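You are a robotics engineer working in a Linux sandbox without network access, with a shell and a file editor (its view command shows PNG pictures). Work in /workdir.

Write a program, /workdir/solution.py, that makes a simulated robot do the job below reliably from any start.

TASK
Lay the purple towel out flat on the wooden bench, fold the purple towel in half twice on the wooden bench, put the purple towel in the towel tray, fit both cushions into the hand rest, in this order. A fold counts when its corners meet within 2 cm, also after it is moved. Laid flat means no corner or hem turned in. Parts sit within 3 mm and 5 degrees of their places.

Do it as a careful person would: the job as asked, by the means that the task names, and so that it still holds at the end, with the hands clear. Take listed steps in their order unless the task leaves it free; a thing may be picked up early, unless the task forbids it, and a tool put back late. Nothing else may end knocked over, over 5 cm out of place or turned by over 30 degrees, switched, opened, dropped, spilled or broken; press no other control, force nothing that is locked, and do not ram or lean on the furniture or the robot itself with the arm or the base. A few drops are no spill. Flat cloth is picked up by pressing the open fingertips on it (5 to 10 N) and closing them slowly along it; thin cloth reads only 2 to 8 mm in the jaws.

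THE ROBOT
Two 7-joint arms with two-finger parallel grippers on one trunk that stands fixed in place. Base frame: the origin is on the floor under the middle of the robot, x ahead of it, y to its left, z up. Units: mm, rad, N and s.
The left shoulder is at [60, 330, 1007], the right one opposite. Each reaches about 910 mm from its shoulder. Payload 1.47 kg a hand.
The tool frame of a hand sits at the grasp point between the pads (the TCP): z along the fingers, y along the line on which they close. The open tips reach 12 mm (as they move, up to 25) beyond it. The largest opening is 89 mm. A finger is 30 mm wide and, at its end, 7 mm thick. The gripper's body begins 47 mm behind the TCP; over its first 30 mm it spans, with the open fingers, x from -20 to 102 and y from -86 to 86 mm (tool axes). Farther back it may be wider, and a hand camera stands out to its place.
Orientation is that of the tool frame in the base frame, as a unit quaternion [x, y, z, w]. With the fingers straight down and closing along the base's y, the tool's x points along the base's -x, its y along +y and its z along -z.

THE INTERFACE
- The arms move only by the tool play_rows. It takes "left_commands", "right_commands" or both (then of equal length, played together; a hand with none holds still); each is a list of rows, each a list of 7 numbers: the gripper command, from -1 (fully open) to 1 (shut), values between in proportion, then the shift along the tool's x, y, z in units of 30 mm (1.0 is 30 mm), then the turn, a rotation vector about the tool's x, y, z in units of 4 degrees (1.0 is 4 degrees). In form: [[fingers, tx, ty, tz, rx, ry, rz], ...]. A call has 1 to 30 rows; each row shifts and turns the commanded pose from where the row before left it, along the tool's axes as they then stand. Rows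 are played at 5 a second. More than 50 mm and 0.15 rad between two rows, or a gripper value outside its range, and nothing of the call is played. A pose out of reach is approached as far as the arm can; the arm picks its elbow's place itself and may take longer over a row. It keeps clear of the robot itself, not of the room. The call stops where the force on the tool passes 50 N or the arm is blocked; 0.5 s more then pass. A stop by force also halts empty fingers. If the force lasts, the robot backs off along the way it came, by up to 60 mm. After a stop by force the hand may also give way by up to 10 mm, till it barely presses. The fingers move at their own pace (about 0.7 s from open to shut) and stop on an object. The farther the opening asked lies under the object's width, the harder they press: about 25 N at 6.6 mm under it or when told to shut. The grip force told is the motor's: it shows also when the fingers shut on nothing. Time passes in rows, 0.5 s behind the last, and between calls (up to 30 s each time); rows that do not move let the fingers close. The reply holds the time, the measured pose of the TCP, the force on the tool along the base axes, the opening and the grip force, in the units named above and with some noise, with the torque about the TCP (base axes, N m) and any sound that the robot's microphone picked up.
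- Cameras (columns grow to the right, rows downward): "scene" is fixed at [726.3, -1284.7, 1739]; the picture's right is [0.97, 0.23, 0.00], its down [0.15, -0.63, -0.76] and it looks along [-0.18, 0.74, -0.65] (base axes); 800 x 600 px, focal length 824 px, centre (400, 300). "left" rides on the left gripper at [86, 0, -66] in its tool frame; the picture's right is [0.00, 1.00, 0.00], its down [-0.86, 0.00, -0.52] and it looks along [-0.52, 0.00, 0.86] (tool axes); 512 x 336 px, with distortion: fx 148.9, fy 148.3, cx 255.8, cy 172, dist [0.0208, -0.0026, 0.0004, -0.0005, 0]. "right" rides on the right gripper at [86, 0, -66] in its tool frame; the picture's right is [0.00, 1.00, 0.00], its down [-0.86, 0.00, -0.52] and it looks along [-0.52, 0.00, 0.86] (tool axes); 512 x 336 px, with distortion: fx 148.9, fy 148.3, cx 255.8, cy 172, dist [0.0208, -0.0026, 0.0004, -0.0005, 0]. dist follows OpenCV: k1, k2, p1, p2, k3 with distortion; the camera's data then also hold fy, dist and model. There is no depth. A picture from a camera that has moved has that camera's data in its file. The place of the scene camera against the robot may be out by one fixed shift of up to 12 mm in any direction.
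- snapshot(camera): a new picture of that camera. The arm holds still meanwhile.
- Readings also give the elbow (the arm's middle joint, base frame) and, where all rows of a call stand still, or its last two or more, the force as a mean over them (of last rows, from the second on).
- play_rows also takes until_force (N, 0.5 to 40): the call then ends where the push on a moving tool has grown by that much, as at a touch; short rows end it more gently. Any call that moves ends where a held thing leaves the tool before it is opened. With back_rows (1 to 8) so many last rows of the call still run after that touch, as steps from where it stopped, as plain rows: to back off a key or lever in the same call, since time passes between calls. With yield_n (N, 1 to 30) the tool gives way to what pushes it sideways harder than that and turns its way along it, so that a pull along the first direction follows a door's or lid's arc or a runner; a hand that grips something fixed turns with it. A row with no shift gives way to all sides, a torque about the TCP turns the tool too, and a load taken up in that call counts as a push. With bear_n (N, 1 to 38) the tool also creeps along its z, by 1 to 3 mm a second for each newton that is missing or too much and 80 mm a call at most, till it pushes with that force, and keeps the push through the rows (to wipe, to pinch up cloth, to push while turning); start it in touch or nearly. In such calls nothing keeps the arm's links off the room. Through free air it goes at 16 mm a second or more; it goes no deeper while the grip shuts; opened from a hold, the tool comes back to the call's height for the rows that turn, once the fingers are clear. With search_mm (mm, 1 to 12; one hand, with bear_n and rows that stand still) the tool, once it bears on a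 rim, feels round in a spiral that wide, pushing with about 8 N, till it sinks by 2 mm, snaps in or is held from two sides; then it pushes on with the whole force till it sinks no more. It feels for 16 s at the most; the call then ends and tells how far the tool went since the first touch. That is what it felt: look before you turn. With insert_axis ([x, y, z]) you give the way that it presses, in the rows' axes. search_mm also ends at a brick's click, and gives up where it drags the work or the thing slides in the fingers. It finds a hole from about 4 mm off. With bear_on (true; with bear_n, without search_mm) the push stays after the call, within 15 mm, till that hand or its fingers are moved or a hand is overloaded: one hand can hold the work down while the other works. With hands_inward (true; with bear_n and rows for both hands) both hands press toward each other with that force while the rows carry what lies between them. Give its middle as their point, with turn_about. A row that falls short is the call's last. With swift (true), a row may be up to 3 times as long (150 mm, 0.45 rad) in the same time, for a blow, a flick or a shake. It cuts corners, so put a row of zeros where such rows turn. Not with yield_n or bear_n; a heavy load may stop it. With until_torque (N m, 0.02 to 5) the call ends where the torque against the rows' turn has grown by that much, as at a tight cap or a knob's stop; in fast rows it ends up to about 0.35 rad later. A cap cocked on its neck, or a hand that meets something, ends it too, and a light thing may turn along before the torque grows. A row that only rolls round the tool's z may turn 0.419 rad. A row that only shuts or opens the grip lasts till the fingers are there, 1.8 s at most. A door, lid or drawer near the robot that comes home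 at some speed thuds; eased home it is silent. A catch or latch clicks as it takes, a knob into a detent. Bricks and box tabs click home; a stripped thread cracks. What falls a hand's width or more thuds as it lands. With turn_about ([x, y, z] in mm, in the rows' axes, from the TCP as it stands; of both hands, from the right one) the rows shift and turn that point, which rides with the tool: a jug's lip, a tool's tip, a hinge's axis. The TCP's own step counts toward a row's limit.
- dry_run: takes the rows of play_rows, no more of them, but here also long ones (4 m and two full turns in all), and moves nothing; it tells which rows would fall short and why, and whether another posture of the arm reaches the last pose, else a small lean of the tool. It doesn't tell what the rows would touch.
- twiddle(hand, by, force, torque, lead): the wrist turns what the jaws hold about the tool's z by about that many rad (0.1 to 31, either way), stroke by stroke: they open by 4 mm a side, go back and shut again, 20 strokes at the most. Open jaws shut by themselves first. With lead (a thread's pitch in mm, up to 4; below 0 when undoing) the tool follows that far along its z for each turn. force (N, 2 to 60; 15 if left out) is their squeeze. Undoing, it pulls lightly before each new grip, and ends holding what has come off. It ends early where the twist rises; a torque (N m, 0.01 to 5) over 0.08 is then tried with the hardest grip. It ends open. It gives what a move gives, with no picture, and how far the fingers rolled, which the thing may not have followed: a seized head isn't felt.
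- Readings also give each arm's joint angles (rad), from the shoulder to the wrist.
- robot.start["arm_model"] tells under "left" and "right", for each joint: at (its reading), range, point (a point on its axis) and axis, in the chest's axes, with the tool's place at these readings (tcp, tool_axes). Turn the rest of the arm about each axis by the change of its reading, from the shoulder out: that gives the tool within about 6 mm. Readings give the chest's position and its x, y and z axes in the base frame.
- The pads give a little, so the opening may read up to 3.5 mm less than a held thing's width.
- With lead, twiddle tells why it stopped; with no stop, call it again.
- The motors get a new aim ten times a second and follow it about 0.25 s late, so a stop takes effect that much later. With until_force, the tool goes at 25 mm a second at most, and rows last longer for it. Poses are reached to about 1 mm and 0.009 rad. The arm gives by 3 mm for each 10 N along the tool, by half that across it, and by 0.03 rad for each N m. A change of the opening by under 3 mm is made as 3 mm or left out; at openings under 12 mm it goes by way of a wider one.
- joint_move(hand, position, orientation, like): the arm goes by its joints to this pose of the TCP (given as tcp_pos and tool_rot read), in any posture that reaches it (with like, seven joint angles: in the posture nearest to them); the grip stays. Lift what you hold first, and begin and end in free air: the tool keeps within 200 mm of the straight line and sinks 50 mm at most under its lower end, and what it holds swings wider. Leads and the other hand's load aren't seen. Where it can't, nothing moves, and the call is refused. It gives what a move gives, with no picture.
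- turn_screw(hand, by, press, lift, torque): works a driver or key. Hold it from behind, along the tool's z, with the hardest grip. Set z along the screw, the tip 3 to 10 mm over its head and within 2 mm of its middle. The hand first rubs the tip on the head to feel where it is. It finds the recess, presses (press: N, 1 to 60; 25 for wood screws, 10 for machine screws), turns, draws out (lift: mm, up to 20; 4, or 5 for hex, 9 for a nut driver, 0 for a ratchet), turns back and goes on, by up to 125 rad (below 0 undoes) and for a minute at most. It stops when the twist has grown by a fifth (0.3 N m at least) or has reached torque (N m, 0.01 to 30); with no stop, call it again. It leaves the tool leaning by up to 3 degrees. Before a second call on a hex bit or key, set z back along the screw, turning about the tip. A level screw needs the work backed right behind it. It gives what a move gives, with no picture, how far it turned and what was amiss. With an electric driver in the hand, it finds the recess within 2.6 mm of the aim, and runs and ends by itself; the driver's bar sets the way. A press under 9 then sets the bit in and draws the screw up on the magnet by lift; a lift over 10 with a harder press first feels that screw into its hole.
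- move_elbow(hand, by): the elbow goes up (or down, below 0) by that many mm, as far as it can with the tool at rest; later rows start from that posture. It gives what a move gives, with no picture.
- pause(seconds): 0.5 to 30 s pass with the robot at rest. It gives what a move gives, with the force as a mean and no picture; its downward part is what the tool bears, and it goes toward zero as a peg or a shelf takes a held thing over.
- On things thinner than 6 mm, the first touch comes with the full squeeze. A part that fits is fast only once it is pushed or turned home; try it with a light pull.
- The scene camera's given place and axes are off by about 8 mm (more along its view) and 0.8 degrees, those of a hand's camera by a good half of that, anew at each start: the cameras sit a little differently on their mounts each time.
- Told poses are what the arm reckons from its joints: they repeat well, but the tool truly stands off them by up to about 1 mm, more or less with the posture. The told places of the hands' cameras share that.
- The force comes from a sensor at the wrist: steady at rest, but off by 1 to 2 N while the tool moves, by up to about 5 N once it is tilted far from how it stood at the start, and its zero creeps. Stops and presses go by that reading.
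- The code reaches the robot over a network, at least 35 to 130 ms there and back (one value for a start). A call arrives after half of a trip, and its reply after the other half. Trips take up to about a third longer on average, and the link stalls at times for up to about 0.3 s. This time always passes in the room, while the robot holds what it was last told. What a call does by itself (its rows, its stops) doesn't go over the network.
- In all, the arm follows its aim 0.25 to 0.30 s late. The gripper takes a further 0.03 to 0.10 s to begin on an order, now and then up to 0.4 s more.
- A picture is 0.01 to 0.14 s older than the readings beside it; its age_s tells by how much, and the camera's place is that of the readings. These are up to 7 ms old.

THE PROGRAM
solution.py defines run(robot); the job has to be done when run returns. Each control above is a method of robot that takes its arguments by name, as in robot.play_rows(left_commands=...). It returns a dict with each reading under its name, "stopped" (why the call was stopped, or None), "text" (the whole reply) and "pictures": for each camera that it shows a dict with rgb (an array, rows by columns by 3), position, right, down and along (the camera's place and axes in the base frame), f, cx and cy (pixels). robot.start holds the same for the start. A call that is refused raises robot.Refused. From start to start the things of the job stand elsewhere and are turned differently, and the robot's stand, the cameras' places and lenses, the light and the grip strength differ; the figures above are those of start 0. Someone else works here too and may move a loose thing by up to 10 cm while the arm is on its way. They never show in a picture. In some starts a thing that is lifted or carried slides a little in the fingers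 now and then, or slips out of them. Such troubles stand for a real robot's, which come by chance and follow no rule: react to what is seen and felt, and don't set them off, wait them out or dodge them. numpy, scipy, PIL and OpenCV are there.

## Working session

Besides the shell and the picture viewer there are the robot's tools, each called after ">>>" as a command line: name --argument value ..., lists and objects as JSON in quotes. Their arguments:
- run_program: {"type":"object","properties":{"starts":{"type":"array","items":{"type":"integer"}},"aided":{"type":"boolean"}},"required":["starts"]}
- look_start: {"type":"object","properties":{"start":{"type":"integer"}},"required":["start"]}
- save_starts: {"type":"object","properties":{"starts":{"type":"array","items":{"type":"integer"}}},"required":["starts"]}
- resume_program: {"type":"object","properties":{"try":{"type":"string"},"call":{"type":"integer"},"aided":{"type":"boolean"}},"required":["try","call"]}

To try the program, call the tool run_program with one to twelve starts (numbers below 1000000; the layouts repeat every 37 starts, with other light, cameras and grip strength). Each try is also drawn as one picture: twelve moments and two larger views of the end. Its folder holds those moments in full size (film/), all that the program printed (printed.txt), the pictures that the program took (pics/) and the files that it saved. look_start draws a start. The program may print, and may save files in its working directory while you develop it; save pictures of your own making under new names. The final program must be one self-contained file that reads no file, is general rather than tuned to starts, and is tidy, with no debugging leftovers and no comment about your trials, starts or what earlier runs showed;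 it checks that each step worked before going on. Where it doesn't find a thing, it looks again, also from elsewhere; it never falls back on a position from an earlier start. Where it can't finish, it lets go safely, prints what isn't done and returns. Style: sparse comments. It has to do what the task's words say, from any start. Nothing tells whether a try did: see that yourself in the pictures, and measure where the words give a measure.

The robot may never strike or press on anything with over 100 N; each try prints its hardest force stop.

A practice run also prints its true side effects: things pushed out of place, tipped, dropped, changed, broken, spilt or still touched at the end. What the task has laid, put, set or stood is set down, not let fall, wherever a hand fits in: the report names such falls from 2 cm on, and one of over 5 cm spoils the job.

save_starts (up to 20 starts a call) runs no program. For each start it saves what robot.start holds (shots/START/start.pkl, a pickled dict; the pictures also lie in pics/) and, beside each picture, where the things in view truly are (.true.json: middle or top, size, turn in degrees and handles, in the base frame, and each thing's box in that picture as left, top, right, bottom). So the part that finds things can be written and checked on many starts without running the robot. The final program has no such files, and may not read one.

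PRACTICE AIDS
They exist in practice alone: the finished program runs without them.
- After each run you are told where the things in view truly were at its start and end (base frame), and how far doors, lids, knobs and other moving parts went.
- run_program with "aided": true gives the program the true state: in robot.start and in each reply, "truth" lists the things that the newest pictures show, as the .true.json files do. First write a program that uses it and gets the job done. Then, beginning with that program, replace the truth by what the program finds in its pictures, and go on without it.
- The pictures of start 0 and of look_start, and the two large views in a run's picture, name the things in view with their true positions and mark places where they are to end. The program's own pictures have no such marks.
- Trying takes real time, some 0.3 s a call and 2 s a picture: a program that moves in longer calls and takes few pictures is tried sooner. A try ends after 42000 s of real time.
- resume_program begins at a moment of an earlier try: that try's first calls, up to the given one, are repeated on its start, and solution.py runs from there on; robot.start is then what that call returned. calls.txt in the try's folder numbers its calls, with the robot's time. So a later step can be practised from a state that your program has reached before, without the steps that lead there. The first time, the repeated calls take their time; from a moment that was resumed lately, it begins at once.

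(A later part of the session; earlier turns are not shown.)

```bash
cd /workdir && for s in 043_start7 043_start12 042_start16; do echo == $s; awk '/look v04/{p=1} /look v05/{p=0} p' runs/$s/log.txt | grep -v 'raise\|elbow' | sed 's/ open .*//; s/ wall=[0-9]*//; s/ r \[.*//' | cut -c1-150; done; for s in 043_start19 043_start20; do echo == $s; awk '/look v05/{p=1} /look v06/{p=0} p' runs/$s/log.txt | grep -v 'raise\|elbow' | sed 's/ open .*//; s/ wall=[0-9]*//; s/ r \[.*//' | cut -c1-150; done
```

```text
== 043_start7
[54] look v04 area 1.01 [([421, -156], 0.92), ([699, -161], 0.68), ([699, 237], 0.85), ([423, 249], 0.87)]
       T [[700, 235, 751], [698, -155, 746], [425, -151, 743], [428, 247, 745]]
* sides [405.  277.8 400.  277.1] 5.1 1.02
* force 7
[58] press t=139.0 l [689.1 221.2 766.4  88.1  -0.2  -0.2] sw18 F[-1.7  0.1  7.4] w47.3 g2
       T [[701, 236, 750], [698, -155, 747], [425, -151, 743], [428, 247, 745]]
[61] shut t=141.6 l [669.1 221.4 768.3  87.7   0.4  -0.3] sw17 F[ 1.1 -1.4  6.9] w5.5 g17
       T [[671, 231, 753], [669, -148, 743], [425, -151, 743], [431, 247, 745]]
* lean 22
[64] down t=145.5 l [456.4 228.6 778.5  88.2  21.7  -0.7] sw5 F[ 0.4 -3.   0. ] w5.3 g28
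       T [[463, 238, 765], [464, -144, 755], [428, -150, 743], [425, 246, 745]]
* mate {'left': array([423.1, 243.9]), 'right': array([ 428. , -151.5])} [array([-5.9, -7.2]), array([-5.9, -5.1])]
[67] down t=147.0 l [451.1 223.2 781.3  88.   21.9  -0.8] sw4 F[ 0.  -1.8 -0.2] w5.3 g28
       T [[458, 233, 768], [462, -149, 760], [428, -150, 743], [426, 247, 745]]
* mate {'left': array([424., 244.]), 'right': array([ 427.6, -151.5])} [array([ 0.8, -0.1]), array([-0.3, -0.1])]
[70] drawn t=148.2 l [453.8 222.5 781.6  88.   21.8  -0.6] sw4 F[-0.2 -2.3 -0.1] w5.3 g28
       T [[461, 232, 769], [460, -150, 760], [427, -150, 743], [427, 247, 745]]
[71] opened t=151.0 l [430.4 224.1 789.9  87.9  22.1  -1. ] sw3 F[-0.1  0.4 -0.4] w54.3 g0
       T [[408, 230, 783], [424, -150, 752], [427, -150, 743], [425, 246, 745]]
[72] released t=153.5 l [422.7 223.4 863.7  87.9   0.3   0.4] sw0 F[0.  0.  0.1] w54.3 g0
       T [[398, 237, 743], [424, -150, 752], [427, -150, 743], [425, 246, 745]]
* check left 2 [0. 0.] [-6.5 25.5]
* spoilt 0
== 043_start12
[52] look v04 area 0.99 [([414, -157], 0.72), ([696, -159], 0.98), ([711, 235], 0.71), ([438, 243], 0.93)]
       T [[703, 226, 760], [695, -157, 745], [417, -155, 743], [444, 239, 750]]
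* sides [402.8 282.  397.  272.4] 4.8 1.01
* force 7
[57] press t=129.3 l [699.1 218.9 765.9  88.4   0.2  -0.3] sw18 F[-1.   0.8  5.3] w48.0 g2
       T [[701, 225, 761], [695, -157, 744], [417, -155, 743], [444, 239, 750]]
[60] shut t=132.1 l [678.7 219.1 768.3  88.5   0.5  -0.5] sw17 F[-1.9  1.7  9.2] w4.4 g21
       T [[679, 225, 771], [667, -156, 743], [420, -156, 743], [444, 239, 750]]
* lean 22
[63] down t=136.3 l [471.2 224.6 778.1  88.1  21.6  -0.4] sw5 F[ 2.6 -2.2  3.8] w3.6 g21
       T [[471, 231, 781], [459, -156, 753], [419, -156, 743], [431, 234, 750]]
* mate {'left': array([429.7, 234.2]), 'right': array([ 420.1, -155.3])} [array([-14.9, -11. ]), array([ -6.7, -11.5])]
[66] down t=138.0 l [458.2 214.8 780.5  88.3  21.9  -0.7] sw5 F[ 1.5 -2.5  2.2] w3.6 g21
       T [[458, 221, 783], [454, -167, 757], [415, -158, 743], [428, 233, 750]]
* mate {'left': array([426.9, 233.5]), 'right': array([ 416. , -157.4])} [array([-2.8, -1.6]), array([-4.1, -1.5])]
[69] drawn t=139.1 l [455.2 212.6 781.7  88.4  21.8  -0.7] sw5 F[ 1.5 -1.6  1.4] w3.6 g21
       T [[455, 218, 784], [449, -169, 758], [411, -159, 743], [426, 232, 750]]
[70] opened t=141.3 l [432.8 214.1 788.9  88.4  22.3  -0.4] sw3 F[ 1.  -0.4  0.9] w54.8 g0
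       T [[411, 216, 777], [413, -167, 753], [411, -159, 744], [426, 231, 750]]
[71] released t=143.7 l [424.6 213.8 863.   88.1   0.2   0.3] sw1 F[ 0.1  0.3 -0.6] w54.8 g0
       T [[408, 222, 743], [413, -167, 752], [411, -159, 744], [425, 232, 748]]
* check left 2 [0. 0.] [-10.5  17.5]
* spoilt 0
== 042_start16
[52] look v04 area 0.99 [([419, -158], 0.84), ([698, -156], 0.85), ([712, 238], 0.13), ([440, 242], 0.93)]
       T [[708, 229, 753], [699, -156, 743], [423, -157, 743], [444, 235, 750]]
* sides [403.3 280.8 395.  272.1] 4.6 1.01
* force 7
[57] press t=126.2 l [699.3 219.2 766.6  88.5  -0.2   0.2] sw19 F[-1.6  0.3  5.4] w47.6 g1
       T [[707, 228, 755], [699, -156, 743], [423, -157, 743], [444, 235, 750]]
[60] shut t=128.7 l [678.9 219.6 769.   88.9   0.2  -0. ] sw17 F[-1.2  0.6  7.6] w4.4 g14
       T [[679, 222, 770], [670, -156, 743], [425, -157, 743], [444, 235, 750]]
* lean 22
[63] down t=133.0 l [471.6 224.6 777.4  88.6  21.7  -0.3] sw5 F[ 0.5 -1.2  1. ] w3.2 g24
       T [[471, 227, 779], [462, -159, 755], [423, -156, 744], [452, 234, 750]]
* mate {'left': array([448.5, 234.7]), 'right': array([ 422.7, -158.7])} [array([  4.7, -18.1]), array([-11.4, -17. ])]
[66] down t=134.4 l [479.1 206.7 781.9  88.6  21.8  -0.6] sw5 F[ 0.3 -1.3  0.4] w3.2 g23
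       T [[478, 209, 783], [453, -175, 760], [411, -164, 743], [458, 225, 750]]
* mate {'left': array([452.3, 226.2]), 'right': array([ 411.2, -167.2])} [array([  2.6, -10.6]), array([-11.4,  -9. ])]
[69] down t=136.1 l [481.2 194.8 782.1  88.7  22.2  -0.7] sw6 F[ 0.1 -1.3  0.6] w3.2 g24
       T [[480, 197, 784], [442, -185, 760], [401, -171, 743], [461, 217, 750]]
* mate {'left': array([455.7, 217. ]), 'right': array([ 401.3, -174.3])} [array([  2.3, -10.2]), array([-10. ,  -8.3])]
[72] drawn t=137.5 l [483.6 186.1 783.   88.5  22.2  -0.8] sw7 F[ 0.2 -1.   0.7] w3.2 g24
       T [[482, 188, 784], [430, -192, 760], [390, -176, 743], [465, 209, 750]]
[73] opened t=140.3 l [460.3 185.3 788.2  88.5  21.9  -0.2] sw5 F[0.7 0.1 0.7] w54.4 g0
       T [[456, 199, 749], [393, -187, 753], [390, -176, 743], [465, 209, 750]]
[74] released t=143.4 l [452.8 185.6 863.   88.9   0.1  -0.4] sw0 F[ 0.  -0.1  0.3] w54.4 g0
       T [[456, 199, 749], [393, -187, 753], [390, -176, 743], [465, 209, 750]]
* check left 2 [0. 0.]
* check right 2 [0.  2.5]
== 043_start19
[82] look v05 area 0.51 [([417, -136], 0.77), ([555, -151], 0.52), ([624, 250], 0.3), ([485, 265], 0.75)]
       T [[485, 256, 754], [421, -133, 753], [418, -125, 743], [492, 265, 745]]
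* sides [406.9 139.9 408.9 140.6] 5.7 1.04
* force 9
[85] press t=163.6 l [512.9 244.  765.6  -9.6   0.   -2.2] sw8 F[-2.4 -0.7  6.9] w57.6 g2
       T [[484, 256, 751], [421, -133, 753], [418, -125, 743], [492, 265, 745]]
[87] shut t=165.7 l [511.4 219.4 770.7  -9.3   0.4  -1.6] sw7 F[0.9 0.5 8.7] w8.4 g28
       T [[488, 221, 778], [419, -128, 753], [417, -120, 743], [488, 224, 751]]
* lean 22
[89] down t=170.1 l [ 447.8 -106.8  779.1   -9.8    3.4   21.6] sw18 F[-0.1 -0.8  3.9] w7.2 g26
       T [[425, -106, 785], [420, -120, 752], [419, -111, 743], [426, -94, 763]]
* stripe 99 65.92239324225966 -15.831572004109958
* mate {'left': array([ 419.1, -120.3])} [array([1.7, 9.9])]
[91] down t=171.6 l [454.9 -93.  781.7  -9.9   3.8  21.4] sw19 F[0.1 0.7 3.3] w7.2 g24
       T [[432, -92, 788], [418, -127, 753], [416, -118, 743], [433, -80, 765]]
* stripe 99 56.94771796777074 -11.128944767356769
* mate {'left': array([ 418.3, -124.9])} [array([0.7, 4.2])]
[93] drawn t=172.5 l [454.6 -91.6 781.7  -9.9   3.9  21.8] sw19 F[ 0.7 -1.4  3. ] w7.2 g24
       T [[431, -91, 787], [418, -127, 752], [416, -118, 743], [432, -79, 765]]
[94] opened t=174.9 l [ 449.  -116.7  785.8   -9.3    3.3   21.6] sw19 F[ 0.2 -0.1 -0.3] w73.6 g0
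       T [[412, -136, 752], [417, -127, 747], [415, -117, 743], [411, -118, 772]]
[95] released t=176.3 l [ 446.6 -124.5  859.8   -9.9    0.1    0.3] sw20 F[ 0.1 -0.2 -0.2] w73.6 g0
       T [[412, -136, 752], [417, -127, 747], [415, -117, 743], [411, -118, 773]]
* check left 4 [21.5  0. ] [17.   8.5]
* spoilt 1
[99] end t=181.5
       T [[412, -136, 752], [417, -127, 747], [415, -117, 743], [411, -118, 773]]
== 043_start20
[78] look v05 area 0.51 [([411, -165], 0.65), ([550, -170], 0.77), ([576, 236], 0.25), ([437, 237], 0.74)]
       T [[438, 230, 757], [415, -162, 754], [413, -159, 744], [446, 235, 751]]
* sides [406.4 139.5 404.5 141.4] 4.3 1.04
* force 9
[82] press t=147.9 l [464.1 219.1 765.2  -3.3  -0.1  -2.3] sw1 F[-1.7 -0.5  6.3] w57.7 g1
       T [[438, 229, 758], [415, -162, 754], [413, -159, 744], [447, 235, 754]]
[84] shut t=150.2 l [466.  194.  770.6  -3.2   0.4  -2.2] sw2 F[ 0.5  1.6 10.4] w8.2 g24
       T [[439, 196, 780], [412, -157, 754], [410, -153, 744], [450, 198, 756]]
* lean 18
[86] down t=154.6 l [ 439.7 -134.7  778.4   -3.4    1.1   18.2] sw12 F[-0.2  0.8  6.2] w7.4 g22
       T [[413, -137, 787], [411, -150, 756], [408, -147, 745], [424, -126, 766]]
* stripe 99 64.98420498937757 -13.18625794768619
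* mate {'left': array([ 412.1, -154.3])} [array([0.6, 9.6])]
[88] down t=156.1 l [ 443.6 -120.9  780.7   -3.4    0.7   18.3] sw11 F[-0.1  1.6  3.4] w7.0 g22
       T [[417, -123, 789], [410, -156, 756], [408, -153, 744], [428, -113, 768]]
* stripe 99 58.08613412193047 -8.957736596821704
* mate {'left': array([ 411.8, -158.5])} [array([0.2, 2.7])]
[90] drawn t=157.0 l [ 443.9 -119.9  781.    -3.8    1.3   17.9] sw11 F[-0.7 -0.2  2.3] w7.0 g21
       T [[417, -122, 790], [411, -156, 755], [408, -153, 744], [429, -112, 768]]
[91] opened t=159.5 l [ 442.7 -148.3  784.5   -3.4    1.    17.9] sw11 F[0.  0.2 0.2] w74.1 g0
       T [[403, -168, 753], [409, -157, 748], [408, -153, 743], [410, -148, 773]]
[92] released t=161.0 l [ 442.1 -155.2  858.6   -3.2   -0.    -0.1] sw12 F[ 0.3  0.8 -0.5] w74.1 g0
       T [[403, -168, 753], [409, -157, 748], [408, -153, 743], [410, -148, 773]]
* check left 4 [26.5  2. ] [12.  7.]
* spoilt 1
```

```bash
cd /workdir && wc -l src/* && grep -n 'P\.' src/*.py | head -20 && cat dev/build.py && cat /tmp/ed.py
```

```text
  167 src/a_vision.py
   78 src/b_plan.py
   82 src/c_things.py
  197 src/c_towel.py
  189 src/d_arms.py
  116 src/f_cell.py
  269 src/g_cloth.py
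  214 src/h_fold.py
  180 src/i_cushions.py
   13 src/z_run.py
 1505 total
src/h_fold.py:133:        cell, tray, middle, depth = self.cell, self.tray, corners.mean(0), P.get("depth", 72)
import sys,glob,re
# usage: build.py [devfile ...]   (none: final)
src=''.join(open(f).read() for f in sorted(glob.glob('/workdir/src/[a-z]_*.py')))
if len(sys.argv)>1:
    src+='\n\n'+open('/workdir/dev/hooks.py').read()
    for f in sys.argv[1:]:
        if f!='-': src+='\n\n'+open(f).read()
else:
    src=''.join(l for l in src.splitlines(True) if not l.rstrip().endswith('# dev'))
compile(src,'solution.py','exec')
open('/workdir/solution.py','w').write(src)
print(len(src.splitlines()),'lines')
def sub(f,a,b,n=1):
    s=open(f).read(); assert s.count(a)>=1,(f,a); open(f,'w').write(s.replace(a,b) if n==0 else s.replace(a,b,n))
def between(f,a,b,new):
    s=open(f).read(); i=s.index(a); j=s.index(b,i) if b else len(s); open(f,'w').write(s[:i]+new+s[j:])
g='src/g_cloth.py'; h='src/h_fold.py'; ct='src/c_towel.py'; ce='src/f_cell.py'; ar='src/d_arms.py'; cu='src/i_cushions.py'
```

```bash
cd /workdir && cat src/h_fold.py
```

```text
# For no, one and two folds: the outline's size, its leeway, how far it may stray from straight, and the least fill.
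SHAPES = [((LONG - 4, SHORT - 1), (15, 11), 8.5, 0.965),
          ((LONG + 2, 136), (18, 17), 12, 0.9),
          ((203, 143), (16, 16), 13, 0.85)]


class Spoilt(Exception):
    pass


class Folder(Cloth):
    """Folds the towel twice and lays it in its tray."""

    def __init__(self, cell):
        super().__init__(cell)
        self.overhang = 0.0

    def peer(self, hand, turn, corner, layers, ahead=0):
        """Looks straight down on a stack of corners from close by."""
        cell = self.cell
        cell.move({hand: pose(raised(corner + (ahead - LENS[0]) * ray(turn), cell.top + 85), turn)})
        return Plan(cell.picture(hand), corner - 90, corner + 90, cell.top + 5 * layers, 0.5)

    def scoop(self, pivot, inward, turn, openings, floor, leans):
        """Poses in which the inner finger stays over the pivot while the outer one slides along the floor."""
        stations = []
        for opening, lean in np.broadcast(openings, np.radians(leans)):
            tips = raised(pivot - inward * opening / 2 * np.cos(lean), floor + (7 + opening / 2) * np.sin(lean))
            at = pose(tips, turn, inward * np.degrees(lean))
            stations.append(shifted(at, -frame(at)[:, 2] * tip_length(opening)))
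        return np.array(stations)

    def fold(self, grips, layers, aim):
        """Carries each corner in an arc to its mate; grips gives corner, mate and the lifted hem's way for each hand.

        Over the mates the hands look again, and aim turns what they see into better mates and goals.
        """
        cell, bites, outs, goals = self.cell, {}, {}, {}
        depth, inset, clear = ((36, 18, 10), (46, 30, 3))[layers - 1]
        for hand, (corner, mate, hem) in grips.items():
            bite = bites[hand] = Bite(corner + hem * inset, unit(mate - corner), depth, 2 * (layers - 1))
            bite.turn = wrist_turn(hand, bite.spot, bite.turn, near=bearing(-hem) if len(grips) == 2 else None)
            outs[hand] = np.array([bite.still, -hem])
            goals[hand] = mate - (44, inset) @ outs[hand]
        if not self.pinch(bites, layers):
            return False

        def room(hand, lean):
            way = bites[hand].still
            return slack(hand, cell.over(goals[hand] + 44 * way, 25, 0, -way * lean))

        def station(hand, angle):
            bite, span = bites[hand], goals[hand] - bites[hand].spot
            height = 0.4 * norm(span) * np.sin(angle) + 3 * layers + (3.5 * layers + 3 + clear) * angle / np.pi
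            spot = bite.spot + span * (1 - np.cos(angle)) / 2
            return cell.over(spot, height, bite.turn, bite.still * lean * min(np.cos(angle), 0))

        lean = next((lean for lean in range(22, 0, -2) if all(room(hand, lean) > 2 for hand in grips)), 0)
        note("lean", lean)  # dev
        mates = {hand: mate for hand, (_, mate, _) in grips.items()}
        for angles in (np.linspace(22.5, 180, 8), [160, 180], [160, 180]):
            cell.move({hand: [station(hand, angle) for angle in np.radians(angles)] for hand in grips}, 30)
            note("down")  # dev
            if not self.holds(grips):
                break
            before, (mates, goals) = goals, aim({hand: cell.picture(hand) for hand in grips}, mates, outs, goals)
            if layers == 2: keep("d%03d_2l" % DEV["calls"], (DEV["pic"], DEV["truth"], cell.mount["left"], grips["left"][1], outs["left"], before["left"]))  # dev
            note("mate", mates, [goals[hand] - before[hand] for hand in grips])  # dev
            if all(norm(goals[hand] - before[hand]) < 7 for hand in grips):
                break
        cell.move({hand: station(hand, np.pi) for hand in grips}, 5)
        note("drawn")  # dev
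        openings, floor = np.arange(8 + 5 * layers, depth + 10 + 10 * layers, 7.0), cell.top + 6 * layers + clear
        cell.trace({hand: self.scoop(goals[hand] - 2 * layers * b.still, -b.still, b.turn, openings, floor, lean)
                    for hand, b in bites.items()}, openings)
        note("opened")  # dev
        cell.move({hand: pose(cell.at(hand)[:3] + raised(8 * b.still, 75), b.turn) for hand, b in bites.items()}, 20)
        note("released")  # dev
        for hand, bite in bites.items():
            self.check_fold(hand, bite.turn, mates[hand], outs[hand], layers)
        return True

    def check_fold(self, hand, turn, mate, outs, layers):
        """The corners have to meet; the lowest is hidden by now, but it was seen before it was covered."""
        if layers == 1:
            outs, bottom, limit, ahead = outs[::-1], (0, 0), (19, 17), 0
        else:
            bottom, limit, ahead = (-self.overhang, 0), (18, 25), 28
        outer, top = stack_in(self.peer(hand, turn, mate, 2 * layers, ahead), mate, outs)
        keep("k%03d_%d%s" % (DEV["calls"], 2 * layers, hand[0]), (DEV["pic"], DEV["truth"], self.cell.mount[hand], mate, outs))  # dev
        note("check", hand, 2 * layers, outer - top, outer - bottom)  # dev
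        if norm((outer - np.minimum(top, bottom)) / limit) > 1:
            raise Spoilt
        if hand == "right":
            self.overhang = max(outer[0], 0)

    def fold_forward(self, towel, corners):
        near_left, near_right, far_right, far_left = corners

        def aim(views, mates, outs, goals):
            mates = {hand: corner_in(views[hand], self.cell.top + 5, mates[hand], outs[hand]) for hand in HANDS}
            middle, way = sum(mates.values()) / 2, bearing(mates["left"] - mates["right"]) - 90
            # The next fold pushes the upper layer out at its end, so that layer is laid a little to the right.
            spots = {"left": np.array([38, LONG / 2 - 24.5]), "right": np.array([32, 9.5 - LONG / 2])}
            return mates, {hand: middle + turned(spots[hand], way) for hand in HANDS}

        hem = unit(far_right - far_left)
        self.middle = (corners.mean(0) + corners[:2].mean(0)) / 2
        return self.fold({"left": (far_left, near_left, hem), "right": (far_right, near_right, -hem)}, 1, aim)

    def fold_across(self, towel, corners):
        near_left, near_right, far_right, far_left = corners
        stripe = FIRST_STRIPE[towel.white(near_left, far_left) > towel.white(near_right, far_right)]

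        def aim(views, mates, outs, goals):
            view, goal, (ahead, aside) = views["left"], goals["left"], outs["left"]
            reach = hem_reach(cloth_near(view, self.cell.top + 11, near_right, outs["left"]), 0, -30)
            mate = near_right + ahead * (reach if abs(reach) < 34 else -13)
            # How much cloth the pinch has taken up varies; the first stripe behind it tells.
            plan = Plan(view, goal - 100, goal + 100, self.cell.top + 23, 0.5)
            gap = stripe_in(plan, goal + 8 * aside, -ahead, stripe - 54, stripe - 8)
            note("stripe", stripe, gap, reach)  # dev
            taken = stripe + 7 - gap if gap else 35
            return {"left": mate}, {"left": goal + ahead * ((mate - goal) @ ahead - taken)}

        self.middle = (corners.mean(0) + corners[1:3].mean(0)) / 2
        return self.fold({"left": (near_left, near_right, unit(far_left - near_left))}, 2, aim)

    def carry(self, towel, corners):
        """Takes the folded towel by its far side and tows it over the tray's rim; hanging free, its layers shift."""
        cell, tray, middle, depth = self.cell, self.tray, corners.mean(0), P.get("depth", 72)
        end = corners[2:].mean(0)
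        inward, back = unit(middle - end), ray(wrap(tray.turn, 180) + 90)
        pivot, swing = end + inward * depth + unit(corners[2] - corners[3]) * 30, wrap(bearing(back) - bearing(inward))
        turn = bearing(inward) + 90
        turn += wrist_turns({"right": [(pivot, turn), (tray.middle, turn + swing)]})["right"]
        openings = np.arange(88, 19, -6.0)
        firm, light = np.degrees(np.arcsin(np.minimum([[13], [16]] / (openings + 7), 0.57)))
        stations = self.scoop(pivot, inward, turn, openings, cell.top - 1, firm)
        cell.jaws["right"], self.middle = openings[0], middle
        if cell.travel({"right": shifted(stations[0], [0, 0, 45])}) and cell.move({"right": stations[0]}, 9):
            note("down")  # dev
            cell.trace({"right": np.repeat(stations, 2, 0)}, np.repeat(openings, 2))
            cell.grip(["right"], 0)
        note("shut")  # dev
        if not 10.5 < cell.width("right") < 35:
            self.let_go({"right": inward})
            return False

        def towed(place, height, part=1.0):
            # The layers stay put as long as the bend at the fingertips stays the same.
            lean = 25 - np.degrees(np.arcsin((height - 8) / (150 - depth)))
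            return cell.over(place, height, turn + swing * part, lean * turned(inward, swing * part))

        goal, swing = tray.middle + turned(pivot - middle, swing) - 8 * back, swing - 10
        cell.move({"right": [towed(pivot - 20 * inward + 25 * (turned(back, swing * part) - back), 25, part)
                             for part in (0, 0.33, 0.67, 1)]}, 15)
        note("turned")  # dev
        cell.move({"right": towed(goal + 193 * back, 55)}, 20)
        note("gate")  # dev
        cell.move({"right": towed(goal + 45 * back, 55)}, 15)
        note("over")  # dev
        stations = self.scoop(goal, turned(inward, swing), turn + swing, openings, cell.top + 6, light)[:1:-1]
        cell.move({"right": stations[0]}, 10)
        note("in")  # dev
        cell.trace({"right": stations}, openings[:1:-1])
        note("opened")  # dev
        cell.shift(["right"], [0, 0, 70], 20)
        note("released")  # dev
        self.middle = tray.middle
        self.check_tray()
        return True

    def check_tray(self):
        """The towel has to lie inside the tray, with its corners still together."""
        self.tray = tray = self.cell.locate(tray_in, "towel tray", 300, self.tray.middle)[0]
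        keep_pic("tray")  # dev
        towel, outs = self.look(4), ray(wrap(tray.turn, 180) + np.array([180, 90]))
        note("inside", np.abs(tray.own(towel.line)).max(0) - TRAY[:2] / 2, tray.own(towel.middle))  # dev
        if (np.abs(tray.own(towel.line)) > TRAY[:2] / 2 - 4).any():
            raise Spoilt
        corner = towel.quad()[0][0] + 15 * outs[0]
        plan = self.peer("right", 125, corner, 4)
        outer, top = stack_in(plan, corner, outs)
        # A layer that stops well short of the long hem shows only farther in.
        farther = np.subtract(*layer_ends(plan, corner, outs, 0, top[1] - 25))
        keep("k%03d_4r" % DEV["calls"], (DEV["pic"], DEV["truth"], self.cell.mount["right"], corner, outs))  # dev
        note("check", "right", 4, outer - top, farther)  # dev
        if norm((outer - top) / (19, 14)) > 1 or farther > 19:
            raise Spoilt

    def stow(self):
        """Looks, then takes the next step that the towel's shape allows; a spoilt fold is opened again."""
        steps, done = (self.fold_forward, self.fold_across, self.carry), 0
        for _ in range(110):
            if done == 2:
                self.tray = self.cell.locate(tray_in, "towel tray", 330, self.tray and self.tray.middle)[0]
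            towel = self.look(2 ** done)
            corners = towel.shaped(*SHAPES[done])
            try:
                if corners is not None:
                    done += steps[done](towel, corners)
                elif done:
                    raise Spoilt
                else:
                    self.open_up(towel)
            except Spoilt:
                note("spoilt", done)  # dev
                done, self.loose = 0, ray(135 if self.in_tray(self.middle) else -135)
            if done == len(steps):
                return self.tray
        raise Unfinished("the towel would not lie evenly")
```

```bash
cd /workdir && grep -n 'short' /tmp/src_041/h_fold.py; cat src/g_cloth.py
```

```text
class Bite:
    """A pinch at the cloth's edge: the inner finger stands depth inside it, the outer one just off it."""

    def __init__(self, edge, inward, depth, lean=0.0):
        self.still, self.lean = inward, inward * lean
        self.opening = depth + 11
        self.start = edge + inward * (depth - self.opening / 2)
        self.spot = edge + inward * (depth - 2)
        self.turn = bearing(inward) + 90

    def astride(self, tip, depth):
        """Sets the fingers down on both sides of a tip instead."""
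        self.start = self.spot = tip.point - depth * tip.out
        self.still, self.turn = np.zeros(2), self.turn - 90


class Cloth:
    """Finds the towel and lays it out flat."""

    def __init__(self, cell):
        self.cell = cell
        self.middle = np.array([460.0, 200.0])
        self.tray = None
        self.held_at = []
        self.missed = []
        self.heaped = True
        self.spreads = []
        self.loose = None
        self.layered = False

    def look(self, layers=1):
        cell, height = self.cell, 380 if layers == 1 else 300
        for _ in range(5):
            aim = np.clip(self.middle, (420, -550), (600, 200))
            towel = towel_in(cell.look(HANDS[int(aim[1] < -130)], aim, height), cell.top + 5 * layers, self.tray)
            if towel is None:
                self.middle, height = np.array([500.0, -400 if aim[1] > -130 else 100]), 400
                continue
            self.middle = (towel.line.min(0) + towel.line.max(0)) / 2
            if (np.abs(np.clip(self.middle, (420, -550), (600, 200)) - aim) < (60, 170)).all():
                note_towel(towel)  # dev
                return towel
        raise Unfinished("the towel is not in sight")

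    def pinch(self, bites, layers=1, light=False):
        """Presses the open fingertips on the cloth and sweeps its edge up; lets go again unless every hand holds some.

        A light pinch tends to take only the top one of several layers.
        """
        cell, sides = self.cell, {hand: bite.still for hand, bite in bites.items()}
        force, rows = (2, 10) if light and not self.missed else (5 + 2 * layers, 5)
        note("force", force)  # dev
        for hand, bite in bites.items():
            cell.jaws[hand] = opening = bite.opening
        if cell.travel({hand: cell.over(b.start, 8 + 4 * layers + 0.4 * norm(b.lean), b.turn, b.lean)
                        for hand, b in bites.items()}):
            cell.grip(bites, *[opening] * rows, bear_n=force)
            note("press")  # dev
            close_up(bites, "press", layers)  # dev
            cell.sweep(sides, opening, 0, bear_n=force)
            note("shut")  # dev
            close_up(bites, "shut", layers)  # dev
        missed = [bite.spot for hand, bite in bites.items() if not 5 * layers - 3 < cell.width(hand) < 25]
        self.missed = self.missed[-3:] + missed if missed else []
        if missed:
            self.let_go(sides)
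        return not missed

    def holds(self, hands):
        return all(self.cell.width(hand) > 1.2 for hand in hands)

    def let_go(self, sides):
        """Opens away from the side on which the cloth lies."""
        self.cell.sweep(sides, min(map(self.cell.width, sides)), 50)
        note("opened")  # dev
        self.cell.shift(sides, [0, 0, 75], 26)
        note("released")  # dev

    def misses(self, tip):
        return sum(norm(tip.point - 25 * tip.out - spot) < 25 for spot in self.missed)

    def strain(self, hand, tip):
        """How much the arm falls short of a tip with its fingers upright."""
        return max(12 - slack(hand, self.cell.over(tip.point - 13 * tip.out, 106, 0)), 0)

    def reaches(self, hand, tip):
        return self.strain(hand, tip) < 42

    def in_tray(self, point):
        return self.tray is not None and self.tray.gap(point) < 25

    def bite(self, hand, tip):
        """A narrow tip is taken astride, and so is one that the hand has to lean toward; a miss changes the way."""
        if self.in_tray(tip.point):
            return Bite(tip.point - 87 * tip.out, tip.out, 45)
        bite = Bite(tip.point, -tip.out, 45)
        bite.lean = self.cell.stretched(hand, bite.start, 106, 0)[4:]
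        narrow, far = tip.grade < 0.3 and tip.angle < 82, bite.lean @ tip.out > 4
        if tip.slant >= 45 and (narrow or far) != (self.misses(tip) % 2 == 1):
            bite.astride(tip, 13 if narrow else 18)
        return bite

    def lane(self, hand):
        """The two ends of the stretch along which one hand trails the towel."""
        y = self.cell.place[1]
        return np.array([[460, 240], [470, y - 200]] if hand == "left" else [[460, y - 200], [480, 70]])

    def drag(self, towel, tip):
        """Pulls the heap out along the bench by one tip; anything else is hung out by it first."""
        cell, hand = self.cell, "left" if self.reaches("left", tip) and tip.point[1] > -235 else "right"
        bite, (origin, goal) = self.bite(hand, tip), self.lane(hand)
        direct = self.heaped and hand == "left" and min(towel.middle[1], bite.spot[1]) > goal[1] + 150
        pull = unit(goal - (towel.middle if direct else origin))
        swing = wrap(bearing(pull) - bearing(tip.out))
        bite.turn += wrist_turns({hand: [(bite.spot, bite.turn), (goal, bite.turn + swing)]})[hand]
        note("drag", hand, bite.spot, goal, round(bite.turn), round(swing), bite.still.any(), direct)  # dev
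        self.held_at = []
        if not self.pinch({hand: bite}, light=self.layered):
            return
        self.spreads, self.loose = [], None
        if direct:
            way = [(bite.spot + 0.15 * (goal - bite.spot), 60, 0.3), (goal - 40 * pull, 60, 1), (goal, 10, 1)]
            cell.move({hand: [cell.stretched(hand, p, z, bite.turn + swing * part) for p, z, part in way]}, 35)
        else:
            above = [460, np.clip(towel.middle[1], -150, 240) if hand == "left" else min(towel.middle[1], -50)]
            cell.move({hand: cell.stretched(hand, above, 400, bite.turn + swing / 2)}, 35)
            self.trail(hand, bite.turn + swing)
        note("dragged")  # dev
        self.heaped = False
        self.held_at = [cell.at(hand)[:2] + pull * 20] if self.holds([hand]) and tip.grade > 0.3 else []
        self.middle = goal - 170 * pull
        self.let_go({hand: -pull * norm(bite.still)})

    def trail(self, hand, turn):
        """Lets the towel hang free from one hand, then lays it down across the bench."""
        cell, (origin, goal) = self.cell, self.lane(hand)
        way = [(1, 490), (1, 455), (0.35, 175), (0.1, 70), (0, 10)]
        if self.holds([hand]):
            cell.move({hand: [cell.stretched(hand, goal + back * (origin - goal), z, turn) for back, z in way]}, 35)

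    def spread(self, towel, tips, length):
        """Lifts a hem by two places, pulls it taut and lays the towel down away from the robot."""
        cell, tips, drop = self.cell, dict(zip(HANDS, tips)), LONG * SHORT / length
        angle, end = 0, cell.place + (110, 0)
        if length != LONG:
            # The towel is laid aslant, so that both hands can get at a long hem next.
            angle, end = 20, np.array([535 + 0.55 * drop, cell.place[1] / 3 - 4 + 0.2 * drop])
        left, right = (tip.point for tip in tips.values())
        flips = length != DIAGONAL and (towel.middle - left) @ across(left - right) < 0
        bites, swings, stations = {hand: self.bite(hand, tip) for hand, tip in tips.items()}, {}, {}
        span = min(norm(bites["left"].spot - bites["right"].spot) + 5, length - 65)
        for hand, side in SIDE.items():
            tip, bite = tips[hand], bites[hand]
            out = angle + side * (180 - tip.slant if flips else tip.slant)
            swings[hand] = wrap(out - bearing(tip.out)) + side * 2 * tip.slant * flips
            way = cell.place + side * span / 2 * ray(angle + 90) - bite.spot
            stations[hand] = [(bite.spot + way * part, bite.turn + swings[hand] * part) for part in (0, 0.5, 1)]
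        for hand, extra in wrist_turns(stations).items():
            bites[hand].turn += extra
        note("spread", [(b.spot, round(b.turn), round(swings[h]), b.still.any(), tips[h].slant) for h, b in bites.items()], length, flips)  # dev
        self.held_at, self.spreads = [], self.spreads + [length]
        if not self.pinch(bites, light=self.layered):
            return

        def station(hand, span, back, aside, height, part):
            spot = end + turned(np.array([-back, aside + SIDE[hand] * span / 2]), angle)
            lean = -ray(angle) * max(height - 35, 0) / 11
            return cell.stretched(hand, spot, height, bites[hand].turn + swings[hand] * part, lean)

        def through(span, *stops, **options):
            cell.move({hand: [station(hand, span, *stop) for stop in stops] for hand in HANDS}, **options)
            return self.holds(HANDS)

        # A hem held by one corner only is drawn toward that corner, so that its loose end trails out.
        toward, last = np.sign(tips["left"].slant - tips["right"].slant), 0
        if toward:
            last = np.clip(end[1] + toward * (LONG - 50 - span) / 2, -span / 2 - 10, span / 2 + 10) - end[1]
        first = last - 90 * toward
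        hanging = (drop + 40, first, drop + 10, 0.8)
        held = through(span, hanging, step=40)
        note("lifted")  # dev
        held = held and through(span + 40 if toward else length - 35, hanging, step=5, until_force=3)
        note("taut")  # dev
        span = norm(cell.at("left")[:2] - cell.at("right")[:2]) - 6
        landing = [(drop + 30, first, drop - 30, 0.9)]
        if length == LONG and len(self.spreads) > 2:
            # The lower hem is brushed over the bench, so that it can't tuck under again.
            landing = [(drop + 80, first, drop - 20, 0.9), (drop - 40, first, drop - 75, 0.9)]
        if held:
            through(span, *landing, (75, last - 30 * toward, 35, 1), (0, last, 11, 1), step=25)
        note("laid")  # dev
        self.middle = cell.place
        holding = [hand for hand in HANDS if self.holds([hand])]
        if len(holding) == 1 and cell.at(holding[0])[2] > cell.top + 90:
            hand, other = holding[0], HANDS[holding[0] == "left"]
            cell.jaws[other] = OPEN
            cell.move({other: cell.parked(other)})
            self.trail(hand, cell.at(hand)[3])
            return self.let_go({hand: np.subtract(*self.lane(hand))})
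        outward = {hand: ray(angle + side * tips[hand].slant) for hand, side in SIDE.items()}
        self.held_at = [cell.at(hand)[:2] + 25 * outward[hand] for hand in holding if tips[hand].slant >= 45]
        self.let_go({hand: -outward[hand] * norm(bites[hand].still) for hand in HANDS})

    def just_held(self, tip):
        return max([1 - norm(tip.point - p) / 150 for p in self.held_at if norm(tip.point - p) < 45], default=0)

    def trust(self, tip):
        return max(tip.grade, 0.4 * self.just_held(tip)) * 0.7 ** self.misses(tip)

    def edges(self, towel):
        """Pairs of places on one hem, with that hem's length and how much a spread by them promises."""
        for a in (tip for tip in towel.tips if tip.sure > 0.3):
            for b, length in product(towel.tips, (LONG, SHORT)):
                gap, seen = norm(a.point - b.point), a.runs[a.side(length)]
                at_fold = abs(seen - gap) < 25 and seen < length - 30 and b.grade < 0.4
                if 0.65 * length < gap < length + 15 and not at_fold:
                    worth = 1 if length == LONG else 0.1 if self.spreads[-1:] == [SHORT] else 0.6
                    likely = max(self.trust(b), 0.5 * (seen > length - 30 and b.angle < 140) * 0.7 ** self.misses(b))
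                    if b.sure > 0.3 and (a.white == b.white) != (length == SHORT):
                        likely *= 0.3
                    facing = a.points_at(b, length, 28) * (1 - b.sure * (1 - b.points_at(a, length, 35)))
                    yield a, b, length, worth * self.trust(a) * likely * facing * min(gap / (length - 30), 1) ** 2
            if 250 < a.runs[a.long] < LONG - 15:
                b = a.hem_end(towel.line, LONG if towel.area > 0.65 * LONG * SHORT else 225)
                gap = norm(a.point - b.point)
                doubts = self.misses(b) + max(len(self.spreads) - 1, 0)
                yield a, b, LONG, self.trust(a) * 0.7 ** doubts * (gap > 215) * (0.04 + gap / 1700)

    def diagonals(self, towel):
        """The two ends of a towel that was hung out by a corner."""
        for a, b in combinations(towel.tips, 2):
            gap = norm(a.point - b.point)
            if gap > 400 and not self.spreads and not self.misses(a) + self.misses(b) > 1:
                yield a.end(b), b.end(a), DIAGONAL, gap / 1000

    def best_edge(self, pairs):
        best, choice = 0.07, None
        for a, b, length, score in pairs:
            for tips in ((a, b), (b, a)):
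                room = elbow_room(*(tip.point - 30 * tip.out for tip in tips))
                merit = score * (1 - max(map(self.strain, HANDS, tips)) / 100)
                if merit > best and room > 140 and all(map(self.reaches, HANDS, tips)):
                    best, choice = merit, (tips, length)
        return choice

    def best_tip(self, towel):
        def merit(tip):
            offset, doubt = tip.point - towel.middle, 0.7 ** self.misses(tip)
            if self.loose is not None:
                return (1 + offset @ self.loose / 200) * 0.8 ** self.misses(tip)
            if self.heaped and towel.area < 0.33 * LONG * SHORT:
                return (0.3 * tip.grade + offset @ ray(-15) / 100) * doubt
            return self.trust(tip) * (1 - 0.5 * self.just_held(tip)) + norm(offset) / 1000 * doubt

        tips = [tip for tip in towel.tips if any(self.reaches(hand, tip) for hand in HANDS)]
        if not tips:
            raise Unfinished("the towel is out of reach")
        return max(tips, key=merit)

    def open_up(self, towel):
        """One step toward flat; a spoilt fold, or a towel spread several times in vain, is hung out by a corner."""
        self.layered = (self.layered or self.loose is not None) and towel.area < 0.58 * LONG * SHORT
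        if self.loose is None and len(self.spreads) < 6:
            edge = self.best_edge(self.edges(towel)) or self.best_edge(self.diagonals(towel))
            if edge:
                return self.spread(towel, *edge)
        self.drag(towel, self.best_tip(towel))
```

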